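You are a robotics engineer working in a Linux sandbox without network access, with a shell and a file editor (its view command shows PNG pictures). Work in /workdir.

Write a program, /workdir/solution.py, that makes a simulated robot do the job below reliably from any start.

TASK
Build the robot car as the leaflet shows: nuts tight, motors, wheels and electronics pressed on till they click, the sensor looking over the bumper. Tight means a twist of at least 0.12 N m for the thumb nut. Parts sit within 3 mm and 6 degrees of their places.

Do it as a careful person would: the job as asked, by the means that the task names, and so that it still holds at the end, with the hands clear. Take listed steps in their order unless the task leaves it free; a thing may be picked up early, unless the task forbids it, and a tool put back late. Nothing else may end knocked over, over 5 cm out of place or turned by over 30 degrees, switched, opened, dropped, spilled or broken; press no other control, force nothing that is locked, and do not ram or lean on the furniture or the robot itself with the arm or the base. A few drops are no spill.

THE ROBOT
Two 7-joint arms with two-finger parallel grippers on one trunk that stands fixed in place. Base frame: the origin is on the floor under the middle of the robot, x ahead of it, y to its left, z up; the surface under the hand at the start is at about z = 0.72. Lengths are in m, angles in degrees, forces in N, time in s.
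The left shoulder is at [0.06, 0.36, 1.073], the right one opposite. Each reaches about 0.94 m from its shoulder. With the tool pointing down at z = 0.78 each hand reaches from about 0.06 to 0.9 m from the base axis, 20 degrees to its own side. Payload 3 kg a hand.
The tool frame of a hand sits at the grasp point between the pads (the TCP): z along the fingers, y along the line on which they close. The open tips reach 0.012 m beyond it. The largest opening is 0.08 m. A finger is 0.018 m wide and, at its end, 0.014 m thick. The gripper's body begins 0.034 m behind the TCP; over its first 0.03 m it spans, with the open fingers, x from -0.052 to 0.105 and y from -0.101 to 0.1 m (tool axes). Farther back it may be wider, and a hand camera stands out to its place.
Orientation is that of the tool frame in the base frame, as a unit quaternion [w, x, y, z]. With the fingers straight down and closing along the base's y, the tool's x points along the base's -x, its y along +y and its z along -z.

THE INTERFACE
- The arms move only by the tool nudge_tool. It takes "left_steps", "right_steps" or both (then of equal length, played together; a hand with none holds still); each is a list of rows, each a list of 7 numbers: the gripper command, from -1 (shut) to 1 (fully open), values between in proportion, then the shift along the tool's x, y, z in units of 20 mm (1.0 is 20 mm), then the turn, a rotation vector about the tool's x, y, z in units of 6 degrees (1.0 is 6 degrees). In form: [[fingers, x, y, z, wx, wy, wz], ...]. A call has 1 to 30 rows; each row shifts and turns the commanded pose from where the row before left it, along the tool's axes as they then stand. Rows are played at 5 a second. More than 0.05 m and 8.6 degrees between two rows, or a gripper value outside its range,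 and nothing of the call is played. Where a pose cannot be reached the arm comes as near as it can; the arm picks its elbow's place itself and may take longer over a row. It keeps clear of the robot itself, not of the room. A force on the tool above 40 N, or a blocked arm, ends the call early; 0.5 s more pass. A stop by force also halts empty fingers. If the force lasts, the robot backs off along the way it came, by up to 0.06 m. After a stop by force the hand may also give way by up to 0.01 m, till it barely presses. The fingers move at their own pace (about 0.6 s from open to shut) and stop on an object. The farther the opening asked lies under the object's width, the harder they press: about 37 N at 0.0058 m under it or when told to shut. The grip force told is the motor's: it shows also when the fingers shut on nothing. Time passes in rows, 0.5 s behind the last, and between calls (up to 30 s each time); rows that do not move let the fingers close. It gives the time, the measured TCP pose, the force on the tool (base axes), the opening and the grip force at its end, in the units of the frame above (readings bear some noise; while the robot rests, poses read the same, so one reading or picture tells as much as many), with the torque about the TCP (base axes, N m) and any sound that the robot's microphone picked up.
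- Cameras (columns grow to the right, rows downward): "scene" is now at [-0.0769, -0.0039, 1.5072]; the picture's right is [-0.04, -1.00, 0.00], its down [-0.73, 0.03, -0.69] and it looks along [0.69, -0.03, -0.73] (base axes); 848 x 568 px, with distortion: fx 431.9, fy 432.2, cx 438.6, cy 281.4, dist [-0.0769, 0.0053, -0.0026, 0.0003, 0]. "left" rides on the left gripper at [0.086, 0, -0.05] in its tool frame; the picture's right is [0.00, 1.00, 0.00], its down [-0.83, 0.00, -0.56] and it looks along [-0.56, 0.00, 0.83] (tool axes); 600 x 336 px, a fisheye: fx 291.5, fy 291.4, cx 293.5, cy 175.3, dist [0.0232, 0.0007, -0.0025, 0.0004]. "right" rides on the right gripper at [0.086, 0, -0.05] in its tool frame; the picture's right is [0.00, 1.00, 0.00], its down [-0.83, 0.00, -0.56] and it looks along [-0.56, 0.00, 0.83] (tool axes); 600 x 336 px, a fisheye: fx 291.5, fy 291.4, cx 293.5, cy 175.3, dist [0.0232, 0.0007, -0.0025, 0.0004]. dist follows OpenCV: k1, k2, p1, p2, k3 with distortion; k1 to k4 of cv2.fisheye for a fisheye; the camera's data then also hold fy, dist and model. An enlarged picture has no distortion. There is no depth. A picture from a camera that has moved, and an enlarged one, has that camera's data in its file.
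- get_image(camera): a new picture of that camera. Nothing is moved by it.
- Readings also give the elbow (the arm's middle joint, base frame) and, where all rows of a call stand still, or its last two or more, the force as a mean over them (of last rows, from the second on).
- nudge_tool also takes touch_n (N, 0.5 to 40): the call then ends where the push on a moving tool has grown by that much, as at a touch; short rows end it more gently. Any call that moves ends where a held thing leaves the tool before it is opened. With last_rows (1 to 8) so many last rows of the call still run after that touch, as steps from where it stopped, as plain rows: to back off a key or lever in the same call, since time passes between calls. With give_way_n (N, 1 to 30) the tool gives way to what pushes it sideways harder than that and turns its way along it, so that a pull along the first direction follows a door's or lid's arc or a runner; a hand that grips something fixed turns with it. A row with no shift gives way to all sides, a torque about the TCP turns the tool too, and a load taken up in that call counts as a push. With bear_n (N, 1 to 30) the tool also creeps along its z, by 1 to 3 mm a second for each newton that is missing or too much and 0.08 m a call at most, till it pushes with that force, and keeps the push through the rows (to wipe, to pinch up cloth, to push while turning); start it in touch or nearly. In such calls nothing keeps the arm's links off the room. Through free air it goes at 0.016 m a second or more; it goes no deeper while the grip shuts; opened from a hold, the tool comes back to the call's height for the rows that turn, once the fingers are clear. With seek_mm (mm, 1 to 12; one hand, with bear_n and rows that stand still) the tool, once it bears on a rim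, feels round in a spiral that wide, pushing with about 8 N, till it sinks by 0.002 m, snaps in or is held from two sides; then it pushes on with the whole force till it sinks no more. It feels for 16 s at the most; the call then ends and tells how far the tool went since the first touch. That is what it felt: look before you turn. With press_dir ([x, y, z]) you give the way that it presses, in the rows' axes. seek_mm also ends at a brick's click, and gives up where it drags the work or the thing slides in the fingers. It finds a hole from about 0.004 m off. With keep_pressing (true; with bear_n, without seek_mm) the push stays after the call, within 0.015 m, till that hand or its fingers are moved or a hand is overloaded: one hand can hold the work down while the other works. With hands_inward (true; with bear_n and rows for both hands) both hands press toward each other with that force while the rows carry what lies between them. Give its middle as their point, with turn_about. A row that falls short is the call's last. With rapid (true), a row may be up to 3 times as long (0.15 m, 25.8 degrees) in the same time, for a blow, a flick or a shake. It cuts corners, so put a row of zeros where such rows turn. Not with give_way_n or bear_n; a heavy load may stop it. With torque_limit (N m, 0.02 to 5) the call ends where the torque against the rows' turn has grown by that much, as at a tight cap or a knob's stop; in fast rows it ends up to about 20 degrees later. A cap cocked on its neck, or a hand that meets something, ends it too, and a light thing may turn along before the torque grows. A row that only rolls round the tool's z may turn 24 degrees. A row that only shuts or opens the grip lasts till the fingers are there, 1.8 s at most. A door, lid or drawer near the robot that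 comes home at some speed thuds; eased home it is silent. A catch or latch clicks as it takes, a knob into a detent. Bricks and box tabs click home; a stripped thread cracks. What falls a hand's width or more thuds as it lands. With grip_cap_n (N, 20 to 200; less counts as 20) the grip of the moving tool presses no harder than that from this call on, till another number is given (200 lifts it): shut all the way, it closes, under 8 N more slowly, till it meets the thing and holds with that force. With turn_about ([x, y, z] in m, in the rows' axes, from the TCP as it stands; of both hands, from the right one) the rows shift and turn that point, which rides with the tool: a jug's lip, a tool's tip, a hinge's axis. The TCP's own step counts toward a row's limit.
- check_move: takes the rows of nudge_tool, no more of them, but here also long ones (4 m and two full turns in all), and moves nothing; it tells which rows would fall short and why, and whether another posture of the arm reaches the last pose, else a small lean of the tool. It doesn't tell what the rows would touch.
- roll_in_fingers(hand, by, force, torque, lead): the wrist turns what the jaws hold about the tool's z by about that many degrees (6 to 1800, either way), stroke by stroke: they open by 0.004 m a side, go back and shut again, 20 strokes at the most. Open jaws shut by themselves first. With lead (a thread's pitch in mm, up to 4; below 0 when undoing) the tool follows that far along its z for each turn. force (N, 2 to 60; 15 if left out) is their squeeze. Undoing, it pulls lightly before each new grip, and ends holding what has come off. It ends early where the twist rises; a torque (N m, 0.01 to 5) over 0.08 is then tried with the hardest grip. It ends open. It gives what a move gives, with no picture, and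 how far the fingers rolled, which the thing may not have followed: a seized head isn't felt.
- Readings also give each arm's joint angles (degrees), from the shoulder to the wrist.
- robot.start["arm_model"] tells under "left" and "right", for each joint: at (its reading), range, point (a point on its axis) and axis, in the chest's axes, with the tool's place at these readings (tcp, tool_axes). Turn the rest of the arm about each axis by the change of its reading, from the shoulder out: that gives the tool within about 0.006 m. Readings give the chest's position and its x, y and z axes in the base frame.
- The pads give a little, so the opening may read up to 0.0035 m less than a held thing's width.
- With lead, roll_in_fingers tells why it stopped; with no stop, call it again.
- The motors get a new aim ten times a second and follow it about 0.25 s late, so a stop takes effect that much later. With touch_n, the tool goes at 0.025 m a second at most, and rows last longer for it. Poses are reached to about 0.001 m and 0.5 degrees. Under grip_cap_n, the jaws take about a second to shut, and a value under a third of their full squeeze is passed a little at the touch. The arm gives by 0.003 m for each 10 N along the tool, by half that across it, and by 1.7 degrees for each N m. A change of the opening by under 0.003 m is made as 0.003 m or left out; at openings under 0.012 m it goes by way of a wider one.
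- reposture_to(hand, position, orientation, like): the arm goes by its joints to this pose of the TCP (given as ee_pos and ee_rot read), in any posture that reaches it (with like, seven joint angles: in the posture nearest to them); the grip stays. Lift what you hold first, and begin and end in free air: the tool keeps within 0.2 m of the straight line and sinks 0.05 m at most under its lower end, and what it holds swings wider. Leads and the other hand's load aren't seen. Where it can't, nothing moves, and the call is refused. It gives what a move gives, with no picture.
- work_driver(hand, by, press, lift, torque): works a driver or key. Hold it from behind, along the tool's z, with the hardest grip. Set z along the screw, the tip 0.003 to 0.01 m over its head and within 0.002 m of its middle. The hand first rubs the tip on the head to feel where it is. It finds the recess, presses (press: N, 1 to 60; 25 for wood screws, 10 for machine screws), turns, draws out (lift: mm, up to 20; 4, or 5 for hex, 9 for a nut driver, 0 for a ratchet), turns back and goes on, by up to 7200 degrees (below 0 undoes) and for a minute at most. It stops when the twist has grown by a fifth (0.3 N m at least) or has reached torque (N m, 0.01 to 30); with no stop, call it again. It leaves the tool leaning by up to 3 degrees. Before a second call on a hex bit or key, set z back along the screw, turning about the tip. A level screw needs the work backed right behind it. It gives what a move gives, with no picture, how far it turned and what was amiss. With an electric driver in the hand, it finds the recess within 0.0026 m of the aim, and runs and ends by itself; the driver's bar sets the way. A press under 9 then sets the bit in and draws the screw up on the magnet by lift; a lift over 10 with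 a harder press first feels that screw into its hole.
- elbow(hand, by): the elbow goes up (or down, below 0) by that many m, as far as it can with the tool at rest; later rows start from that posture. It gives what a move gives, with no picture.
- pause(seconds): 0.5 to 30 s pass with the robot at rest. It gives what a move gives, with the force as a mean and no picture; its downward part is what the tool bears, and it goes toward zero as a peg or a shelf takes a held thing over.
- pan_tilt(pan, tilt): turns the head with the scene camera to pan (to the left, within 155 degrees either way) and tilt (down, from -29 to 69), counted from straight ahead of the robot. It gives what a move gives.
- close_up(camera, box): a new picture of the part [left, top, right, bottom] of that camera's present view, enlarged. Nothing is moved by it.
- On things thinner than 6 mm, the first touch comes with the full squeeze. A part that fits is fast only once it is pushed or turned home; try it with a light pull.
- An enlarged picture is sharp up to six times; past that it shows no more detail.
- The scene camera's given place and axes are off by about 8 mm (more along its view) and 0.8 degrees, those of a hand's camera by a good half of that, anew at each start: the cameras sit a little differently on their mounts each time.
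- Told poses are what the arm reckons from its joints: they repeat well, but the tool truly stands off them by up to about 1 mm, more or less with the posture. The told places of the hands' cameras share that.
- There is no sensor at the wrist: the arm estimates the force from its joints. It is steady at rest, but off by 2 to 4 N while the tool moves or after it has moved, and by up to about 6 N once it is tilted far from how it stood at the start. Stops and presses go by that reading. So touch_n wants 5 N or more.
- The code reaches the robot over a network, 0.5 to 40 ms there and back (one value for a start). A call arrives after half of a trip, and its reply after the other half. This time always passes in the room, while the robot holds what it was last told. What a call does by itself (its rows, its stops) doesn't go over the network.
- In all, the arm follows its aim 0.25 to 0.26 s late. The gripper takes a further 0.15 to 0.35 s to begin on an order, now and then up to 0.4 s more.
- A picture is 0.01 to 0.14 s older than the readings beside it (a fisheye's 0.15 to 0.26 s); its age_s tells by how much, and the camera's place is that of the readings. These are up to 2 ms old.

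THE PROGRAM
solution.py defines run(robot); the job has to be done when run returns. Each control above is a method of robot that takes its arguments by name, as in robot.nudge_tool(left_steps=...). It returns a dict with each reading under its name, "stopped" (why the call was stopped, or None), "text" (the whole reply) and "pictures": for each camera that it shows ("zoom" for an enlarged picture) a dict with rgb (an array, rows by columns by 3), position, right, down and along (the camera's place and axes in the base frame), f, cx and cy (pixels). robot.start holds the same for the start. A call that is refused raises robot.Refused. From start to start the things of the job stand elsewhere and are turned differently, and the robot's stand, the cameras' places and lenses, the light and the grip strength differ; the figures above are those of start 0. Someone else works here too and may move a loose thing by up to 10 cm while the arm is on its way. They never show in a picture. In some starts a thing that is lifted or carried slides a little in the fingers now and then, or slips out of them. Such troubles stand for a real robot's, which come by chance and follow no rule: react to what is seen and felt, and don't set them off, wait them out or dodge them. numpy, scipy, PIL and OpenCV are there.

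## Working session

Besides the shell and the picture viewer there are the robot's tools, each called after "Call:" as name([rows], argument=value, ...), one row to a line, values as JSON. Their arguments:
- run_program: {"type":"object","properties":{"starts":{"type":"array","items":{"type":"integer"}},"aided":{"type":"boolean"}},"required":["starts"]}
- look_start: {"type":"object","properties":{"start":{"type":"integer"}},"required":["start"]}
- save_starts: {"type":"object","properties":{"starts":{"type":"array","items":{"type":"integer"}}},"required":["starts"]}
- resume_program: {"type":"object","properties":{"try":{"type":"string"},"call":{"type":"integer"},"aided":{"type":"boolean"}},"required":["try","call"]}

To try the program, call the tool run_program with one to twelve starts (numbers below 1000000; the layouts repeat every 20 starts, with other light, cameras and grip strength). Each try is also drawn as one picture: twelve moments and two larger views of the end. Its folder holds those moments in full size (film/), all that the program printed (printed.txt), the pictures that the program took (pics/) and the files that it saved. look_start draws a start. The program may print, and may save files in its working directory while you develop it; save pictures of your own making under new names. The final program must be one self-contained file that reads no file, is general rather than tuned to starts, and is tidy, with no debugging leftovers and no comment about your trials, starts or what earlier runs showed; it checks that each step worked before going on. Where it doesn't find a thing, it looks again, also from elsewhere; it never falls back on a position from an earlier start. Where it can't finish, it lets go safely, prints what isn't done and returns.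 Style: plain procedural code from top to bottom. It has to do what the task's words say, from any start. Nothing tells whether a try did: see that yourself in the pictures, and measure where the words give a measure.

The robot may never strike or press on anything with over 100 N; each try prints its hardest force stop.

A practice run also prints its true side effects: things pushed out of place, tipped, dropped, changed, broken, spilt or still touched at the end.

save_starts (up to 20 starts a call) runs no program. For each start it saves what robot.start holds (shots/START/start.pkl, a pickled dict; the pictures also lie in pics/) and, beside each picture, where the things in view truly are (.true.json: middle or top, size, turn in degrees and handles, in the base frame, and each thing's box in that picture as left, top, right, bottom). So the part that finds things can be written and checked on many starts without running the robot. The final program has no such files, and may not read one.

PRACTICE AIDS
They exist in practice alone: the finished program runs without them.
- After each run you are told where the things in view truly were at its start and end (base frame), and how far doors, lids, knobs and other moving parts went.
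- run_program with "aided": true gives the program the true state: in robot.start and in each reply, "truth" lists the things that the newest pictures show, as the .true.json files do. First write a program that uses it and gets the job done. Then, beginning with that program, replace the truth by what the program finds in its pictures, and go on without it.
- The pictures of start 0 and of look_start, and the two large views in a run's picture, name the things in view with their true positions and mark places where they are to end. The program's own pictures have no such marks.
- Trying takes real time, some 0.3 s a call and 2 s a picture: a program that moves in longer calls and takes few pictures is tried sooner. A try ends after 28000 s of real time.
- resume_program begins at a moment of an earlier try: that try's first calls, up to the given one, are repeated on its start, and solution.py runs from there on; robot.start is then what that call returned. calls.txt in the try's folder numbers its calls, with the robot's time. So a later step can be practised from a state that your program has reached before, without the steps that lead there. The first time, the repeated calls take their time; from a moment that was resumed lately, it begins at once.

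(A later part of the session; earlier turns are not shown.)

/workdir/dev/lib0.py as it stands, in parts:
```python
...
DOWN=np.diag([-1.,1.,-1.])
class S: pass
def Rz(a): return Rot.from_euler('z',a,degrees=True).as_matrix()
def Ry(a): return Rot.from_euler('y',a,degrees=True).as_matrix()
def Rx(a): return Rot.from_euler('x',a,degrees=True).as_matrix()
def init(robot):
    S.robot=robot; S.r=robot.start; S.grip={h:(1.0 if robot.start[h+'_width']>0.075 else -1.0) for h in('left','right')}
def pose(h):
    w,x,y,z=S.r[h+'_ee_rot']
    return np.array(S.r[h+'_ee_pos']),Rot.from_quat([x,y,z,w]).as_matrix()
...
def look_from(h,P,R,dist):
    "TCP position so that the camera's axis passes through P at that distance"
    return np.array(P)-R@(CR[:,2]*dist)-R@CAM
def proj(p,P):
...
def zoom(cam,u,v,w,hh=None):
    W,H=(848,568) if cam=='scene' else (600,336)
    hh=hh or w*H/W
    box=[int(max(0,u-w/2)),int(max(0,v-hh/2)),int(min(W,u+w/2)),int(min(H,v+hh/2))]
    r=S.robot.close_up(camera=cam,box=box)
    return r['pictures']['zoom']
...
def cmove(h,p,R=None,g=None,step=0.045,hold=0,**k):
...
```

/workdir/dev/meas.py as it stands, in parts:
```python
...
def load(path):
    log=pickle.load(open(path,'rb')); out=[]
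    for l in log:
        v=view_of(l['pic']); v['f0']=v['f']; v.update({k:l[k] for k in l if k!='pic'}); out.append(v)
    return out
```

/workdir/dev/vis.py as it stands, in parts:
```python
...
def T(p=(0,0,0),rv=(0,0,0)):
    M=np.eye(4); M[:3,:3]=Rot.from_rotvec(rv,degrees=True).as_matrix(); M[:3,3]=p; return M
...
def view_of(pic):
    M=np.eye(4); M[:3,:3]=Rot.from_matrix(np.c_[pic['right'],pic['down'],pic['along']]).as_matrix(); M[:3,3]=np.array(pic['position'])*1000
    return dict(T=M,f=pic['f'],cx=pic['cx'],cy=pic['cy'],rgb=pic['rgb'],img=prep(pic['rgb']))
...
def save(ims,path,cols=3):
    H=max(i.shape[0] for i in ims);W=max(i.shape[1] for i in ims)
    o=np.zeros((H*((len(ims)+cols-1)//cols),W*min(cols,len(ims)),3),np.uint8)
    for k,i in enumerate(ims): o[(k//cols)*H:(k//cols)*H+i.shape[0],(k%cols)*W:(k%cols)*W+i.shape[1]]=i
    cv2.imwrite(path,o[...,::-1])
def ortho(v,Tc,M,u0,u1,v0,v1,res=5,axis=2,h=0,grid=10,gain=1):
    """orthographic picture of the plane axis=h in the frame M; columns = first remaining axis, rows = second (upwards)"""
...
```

Call:
run_program(starts=[8])

```text
start 8: the program ran to its end; ended at 41 s after 29 calls; force stops 0; side effects: none; picture: runs/007_start8/film.png
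truly, at the start (base frame, m): battery pack middle [0.522, 0.195, 0.749], turned -90.0 degrees; bumper bar middle [0.377, 0.165, 0.747], turned -90.0 degrees; upper deck middle [0.445, -0.328, 0.749], turned -90.0 degrees; deck spacer middle [0.522, 0.115, 0.753], turned -90.0 degrees; deck spacer middle [0.492, 0.07, 0.753], turned -90.0 degrees; deck spacer middle [0.462, 0.115, 0.753], turned -90.0 degrees; deck spacer middle [0.432, 0.07, 0.753], turned -90.0 degrees; red banded motor middle [0.612, 0.125, 0.751], turned -90.0 degrees; car wheel middle [0.611, 0.208, 0.773], turned -180.0 degrees; blue banded motor middle [0.612, -0.245, 0.751], turned -90.0 degrees; car wheel middle [0.611, -0.328, 0.773], turned 0.0 degrees; thumb nut middle [0.385, 0.018, 0.745], turned -90.0 degrees; thumb nut middle [0.385, -0.034, 0.745], turned -90.0 degrees; thumb nut middle [0.385, -0.086, 0.745], turned -90.0 degrees; thumb nut middle [0.385, -0.138, 0.745], turned -90.0 degrees; control board middle [0.502, -0.23, 0.752], turned -90.0 degrees
truly, at the end (base frame, m): battery pack middle [0.522, 0.195, 0.749], turned -90.0 degrees; bumper bar middle [0.377, 0.165, 0.747], turned -90.0 degrees; upper deck middle [0.445, -0.328, 0.749], turned -90.0 degrees; deck spacer middle [0.522, 0.115, 0.753], turned -90.0 degrees; deck spacer middle [0.492, 0.07, 0.753], turned -90.0 degrees; deck spacer middle [0.462, 0.115, 0.753], turned -90.0 degrees; deck spacer middle [0.432, 0.07, 0.753], turned -90.0 degrees; red banded motor middle [0.612, 0.125, 0.751], turned -90.0 degrees; car wheel middle [0.611, 0.208, 0.773], turned -180.0 degrees; blue banded motor middle [0.612, -0.245, 0.751], turned -90.0 degrees; car wheel middle [0.611, -0.328, 0.773], turned 0.0 degrees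; thumb nut middle [0.385, 0.018, 0.745], turned -90.0 degrees; thumb nut middle [0.385, -0.034, 0.745], turned -90.0 degrees; thumb nut middle [0.385, -0.086, 0.745], turned -90.0 degrees; thumb nut middle [0.385, -0.138, 0.745], turned -90.0 degrees; control board middle [0.502, -0.23, 0.752], turned -90.0 degrees
106, 1.043]
left_ee_rot: [0.331, 0.623, 0.626, -0.332]
left_ft_force: [-1.9, -0.6, 0.4]
left_mean force: [-1.92, -0.55, 0.36]
left_moment: [0.03, -0.26, 0.04]
left_width: 0.08
left_grasp_force: 0.0
left_joint angles: [54.3, -38.8, -50.2, 159.0, 38.7, 45.0, -108.4]
left_elbow: [0.0199, 0.5238, 1.352]
right_ee_pos: [0.4203, -0.0003, 0.9801]
right_ee_rot: [0.001, 0.0, 1.0, -0.002]
right_ft_force: [-0.7, 1.1, 0.7]
right_mean force: [-0.83, 1.1, 0.86]
right_moment: [-0.28, 0.02, 0.06]
right_width: 0.0
right_grasp_force: 21.1
right_joint angles: [25.3, 0.3, 19.7, 132.7, -0.4, 47.1, 45.3]
right_elbow: [0.1198, -0.3011, 1.389]
right joints allow a turn about the tool's z of: [70.0, -250.0]
chest position: [0.0, 0.0001, 1.0731]
chest axes: [[1.0, 0.0, 0.0], [0.0, 1.0, 0.0], [0.0, 0.0, 1.0]]
head pan, tilt: [-0.5, 52.7]
t: 24.6
left_ee_pos: [0.4202, 0.2106, 1.043]
left_ee_rot: [0.331, 0.623, 0.626, -0.332]
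left_ft_force: [-1.9, -1.1, 1.2]
left_mean force: [-1.94, -1.11, 1.15]
left_moment: [0.15, -0.31, -0.01]
left_width: 0.08
left_grasp_force: 0.0
left_joint angles: [54.3, -38.8, -50.2, 159.0, 38.7, 45.0, -108.4]
left_elbow: [0.0199, 0.5238, 1.352]
right_ee_pos: [0.42, -0.0003, 0.9799]
right_ee_rot: [0.001, 0.708, 0.706, -0.001]
right_ft_force: [-1.1, -0.6, 3.8]
right_mean force: [-1.02, -0.57, 3.79]
right_moment: [-0.04, -0.25, -0.08]
right_width: 0.02
right_grasp_force: 0.1
right_joint angles: [132.0, 33.9, -91.2, 130.2, 40.9, 58.2, 106.1]
right_elbow: [0.004, -0.175, 1.3358]
right joints allow a turn about the tool's z of: [20.0, -360.0]
chest position: [0.0, 0.0001, 1.0731]
chest axes: [[1.0, 0.0, 0.0], [0.0, 1.0, 0.0], [0.0, 0.0, 1.0]]
head pan, tilt: [-0.5, 52.7]
-1 0.0 21.2
-0.75 0.01 0.1
-0.5 0.02 0.0
0 0.04 0.0
0.5 0.06 0.1
1 0.08 0.0
{'stopped': None, 'text': 'right hand would fall short: row 1 (row 1: the arm is stretched; short by 0.148 m and 0.0 degrees; no clear posture reaches the last pose from here)', 'right hand would fall short': 'row 1 (row 1: the arm is stretched; short by 0.148 m and 0.0 degrees; no clear posture reaches the last pose from here)', 'pictures': {}}
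{'stopped': None, 'text': 'right hand would fall short: row 2 (row 2: joint 7 at its end (1 is at the shoulder); short by 0.0 m and 55.0 degrees; another posture of the arm reaches the last pose)', 'right hand would fall short': 'row 2 (row 2: joint 7 at its end (1 is at the shoulder); short by 0.0 m and 55.0 degrees; another posture of the arm reaches the last pose)', 'pictures': {}}
```

View /tmp/leaf.png

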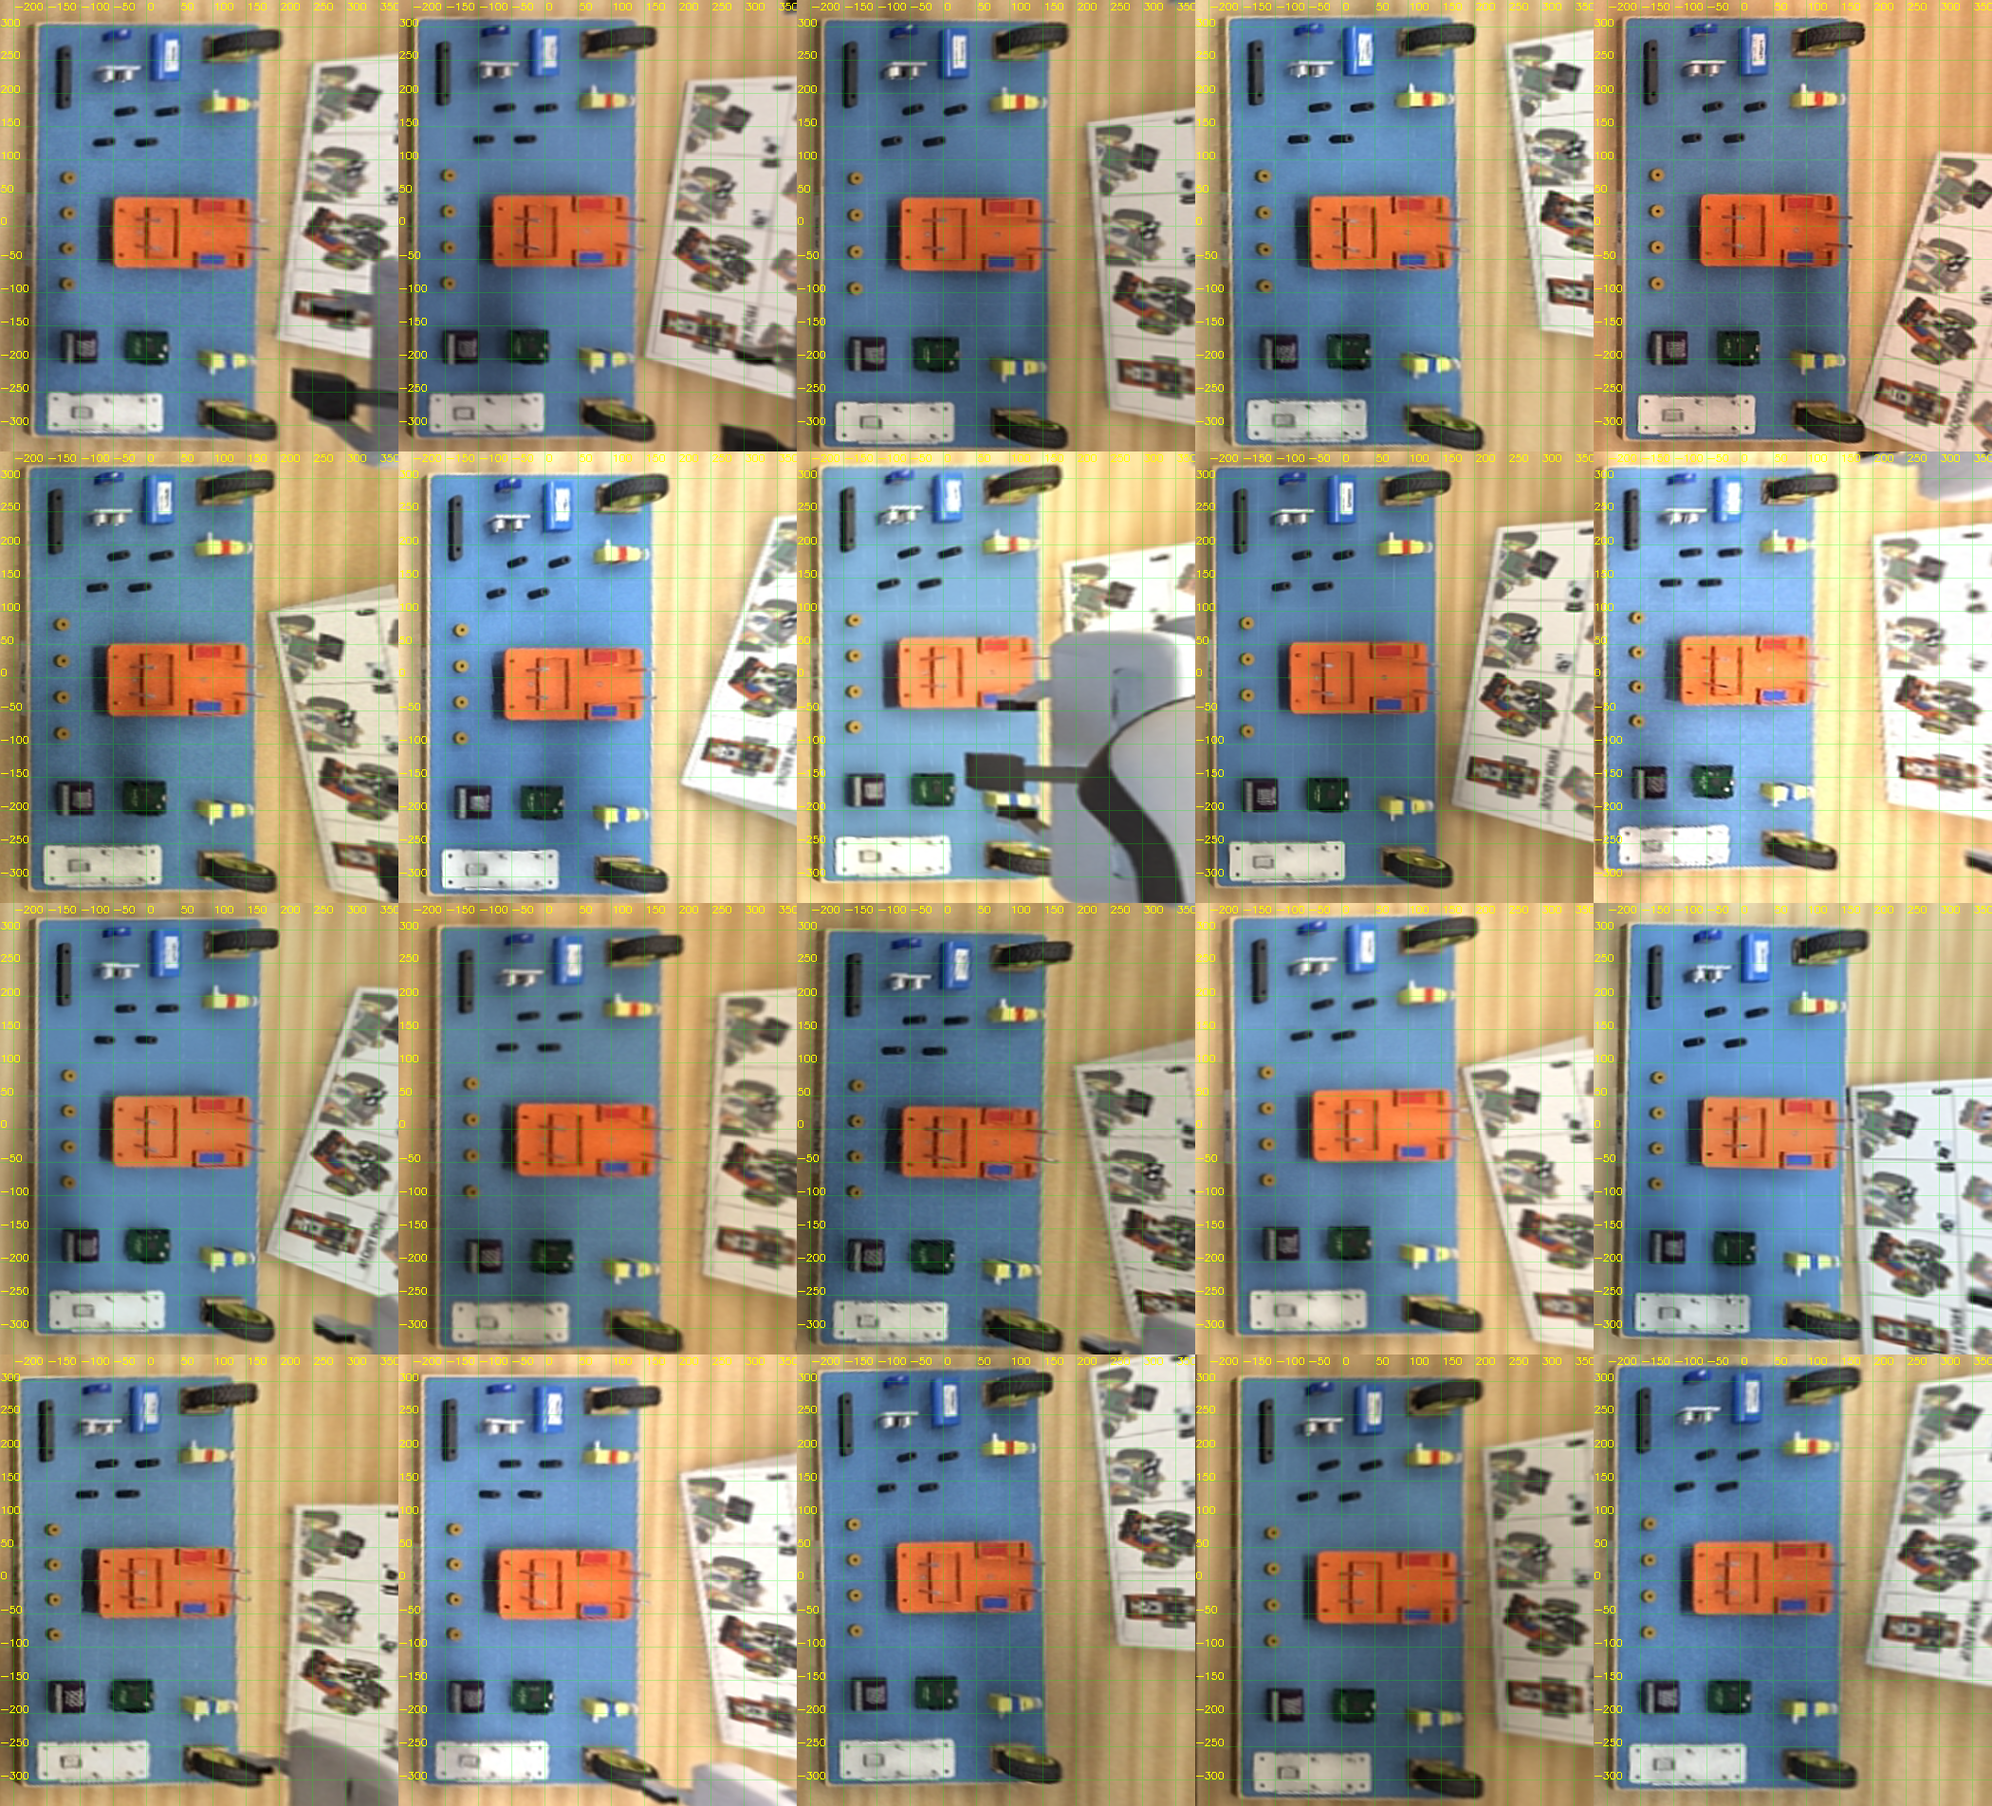

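```bash
cd /workdir && cat > /tmp/fing.py <<'E'
import sys; sys.path.insert(0,'/workdir/dev')
from vis import *
log=pickle.load(open('/workdir/runs/007_start8/log.pkl','rb'))
ims=[]
for i,l in enumerate(log[:8]):
    v=view_of(l['pic']); r=l['r']; w,x,y,z=r['right_ee_rot']; M=np.eye(4); M[:3,:3]=Rot.from_quat([x,y,z,w]).as_matrix(); M[:3,3]=np.array(r['right_ee_pos'])*1000
    Tc=v['T']@T((4.2,-1.1,-10.2))
    M=M@np.diag([1,-1,-1,1])
    ax=1 if i in(4,5) else 0
    if i%2==0: ims.append(ortho(v,Tc,M,-62,62,-30,70,res=5,axis=ax,h=0,gain=1.6))
    else: ims.append(ortho(v,Tc,M,-124,124,-50,150,res=2.5,axis=ax,h=0,grid=20,gain=1.3))
save(ims[0::2][:3]+ims[1::2][:3],'/tmp/f.png',3)
save([l['pic']['rgb'][::2,::2] for l in log[8:]],'/tmp/g.png',6)
for l in log[8:9]: print({k:v for k,v in l['pic'].items() if k!='rgb'})
st=pickle.load(open('/workdir/shots/0/start.pkl','rb')); p=st['pictures']['scene']
K=np.array([[p['f'],0,p['cx']],[0,p['fy'],p['cy']],[0,0,1]])
q=cv2.undistortPoints(np.array([[[358,109.]],[[361,218.]]]),K,np.array(p['dist']))[:,0]
R=np.c_[p['right'],p['down'],p['along']]; o=np.array(p['position'])*1000
d=np.c_[q,[1,1]]@R.T; B=o+d[1]*(720-o[2])/d[1,2]; print(B)
for t in np.arange(1000,1300,25): P=o+d[0]*t; print(P.round(),np.linalg.norm(P-B).round())
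E
python3 /tmp/fing.py
```

```text
{'position': array([3.341e-01, 4.000e-04, 1.031e+00]), 'right': array([-3.e-04,  1.e+00,  6.e-04]), 'down': array([ 8.286e-01, -1.000e-04,  5.597e-01]), 'along': array([ 5.597e-01,  7.000e-04, -8.286e-01]), 'f': 945.1, 'cx': 301.7, 'cy': 41.4, 'age_s': 0.176}
[931.44205098 179.05582807 720.        ]
[ 911.  142. 1058.] 341.0
[ 936.  146. 1047.] 329.0
[ 960.  149. 1036.] 318.0
[ 985.  153. 1024.] 310.0
[1010.  157. 1013.] 304.0
[1034.  160. 1002.] 301.0
[1059.  164.  991.] 300.0
[1084.  168.  979.] 301.0
[1108.  171.  968.] 305.0
[1133.  175.  957.] 311.0
[1158.  179.  946.] 320.0
[1182.  182.  935.] 330.0
```

View /tmp/f.png

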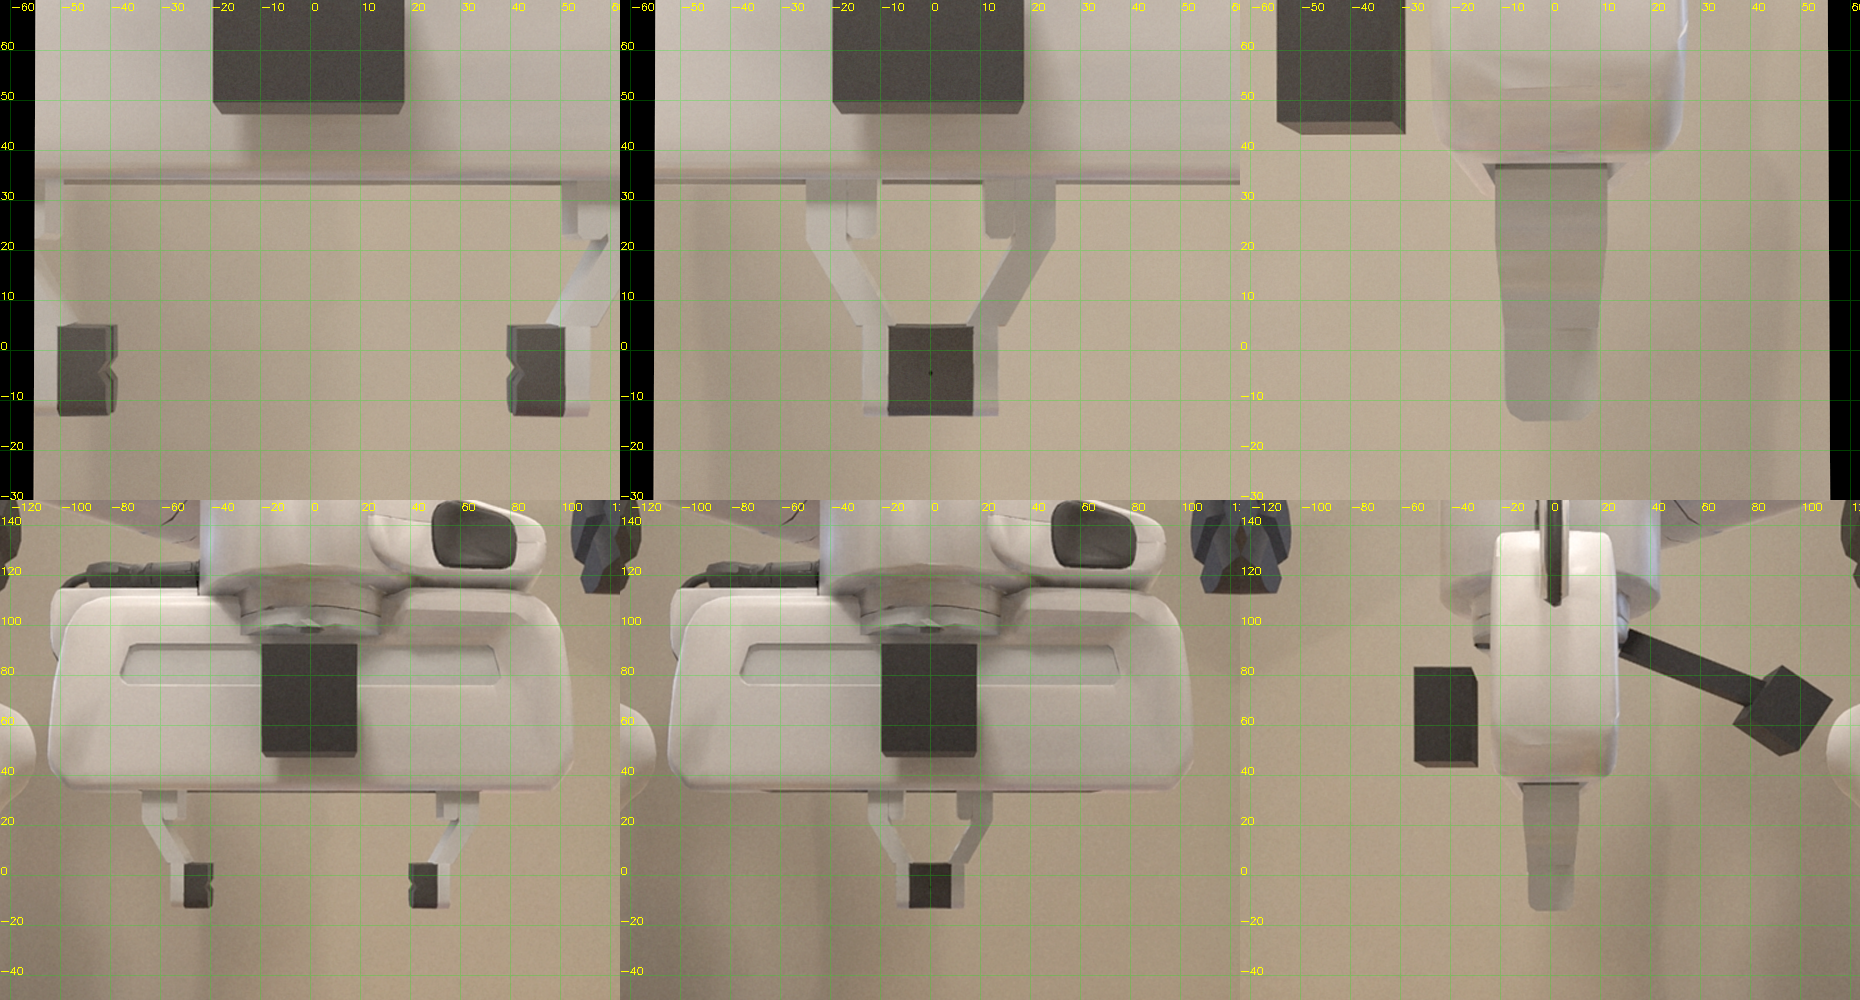

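View /tmp/g.png

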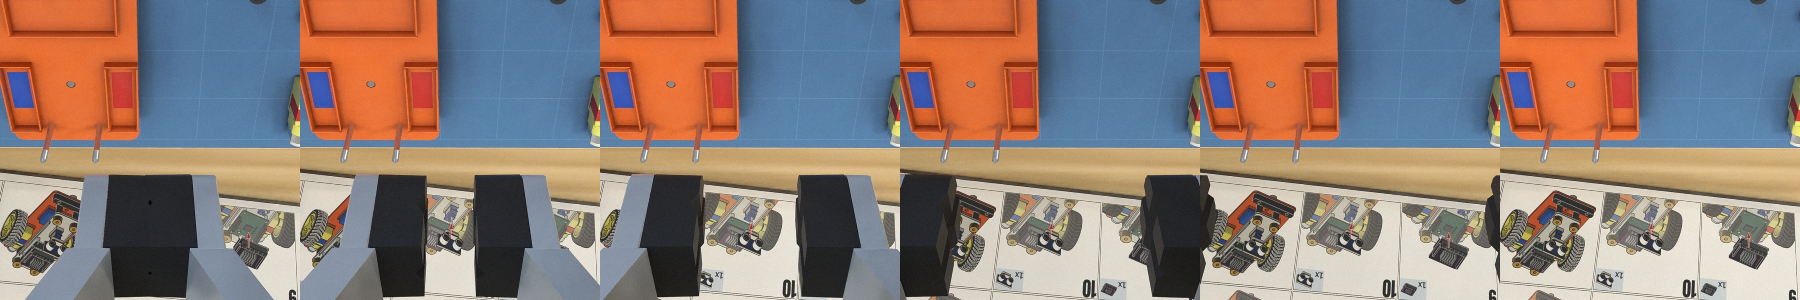

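```bash
cd /workdir && cat > dev/e6.py <<'E'
def run(robot):
    init(robot)
    log=[]
    def keep(name,cam,p): log.append(dict(name=name,hand=cam,pic=p,r={k:v for k,v in S.r.items() if k!='pictures'}))
    b=[t for t in robot.start['truth'] if t['name']=='bumper bar'][0]['centre']
    C=np.array([b[0]+.154,b[1]-.225,.768]); print(C)
    cmove('left',[0.3,0.55,1.05],DOWN); cmove('right',[0.3,-0.55,1.05],DOWN)
    sc=robot.get_image(camera='scene')['pictures']['scene']; keep('wide','scene',sc)
    u,v=proj(sc,C-[.03,0,.03]); d=np.linalg.norm(C-sc['position'])
    keep('mat','scene',zoom('scene',u,v,432*0.9/d))
    u,v=proj(sc,C); keep('cal','scene',zoom('scene',u,v,432*0.33/d))
    for name,P in dict(wheelL=(611,208,773),motorL=(612,125,751),wheelR=(611,-328,773),motorR=(612,-245,751),battery=(522,195,749),servo=(448,225,755),sensor=(445,172,755),bumper=(377,165,747),
                       spacer=(477,92,753),nut=(385,-8,745),deck=(445,-328,745),board=(502,-230,750),shield=(402,-230,750)).items():
        u,v=proj(sc,C+(np.array(P)-(531,-60,768))/1000); keep(name,'scene',zoom('scene',u,v,128))
    for h,s in (('right',-1),('left',1)):
        for yaw,tilt,roll,d in ((0,0,0,.27),(0,15,-20,.27),(0,-12,12,.27),(-60,0,0,.26),(-110,5,-10,.26),(45,-5,15,.26)):
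            R=Rz(yaw*s)@DOWN@Ry(tilt)@Rx(roll*s)
            cmove(h,look_from(h,C,R,d),R,hold=2)
            keep('cal',h,zoom(h,293,175,0.25/d*291))
            e=np.linalg.norm(pose(h)[0]-S.cmd[h][0])*1000
            if e>2: print(h,yaw,e,S.r[h+'_joint angles']); S.cmd[h]=pose(h)
        R=DOWN@Ry(15); cmove(h,look_from(h,C+[-.03,s*.17,-.03],R,.40),R,hold=2); keep('over',h,zoom(h,293,175,336))
        cmove(h,[0.3,0.55*s,1.05],DOWN); print(S.r[h+'_joint angles'])
    pickle.dump(dict(C=C*1000,log=log),open('log.pkl','wb'))
E
cat dev/lib0.py dev/e6.py > solution.py
```

```text
(no output)
```

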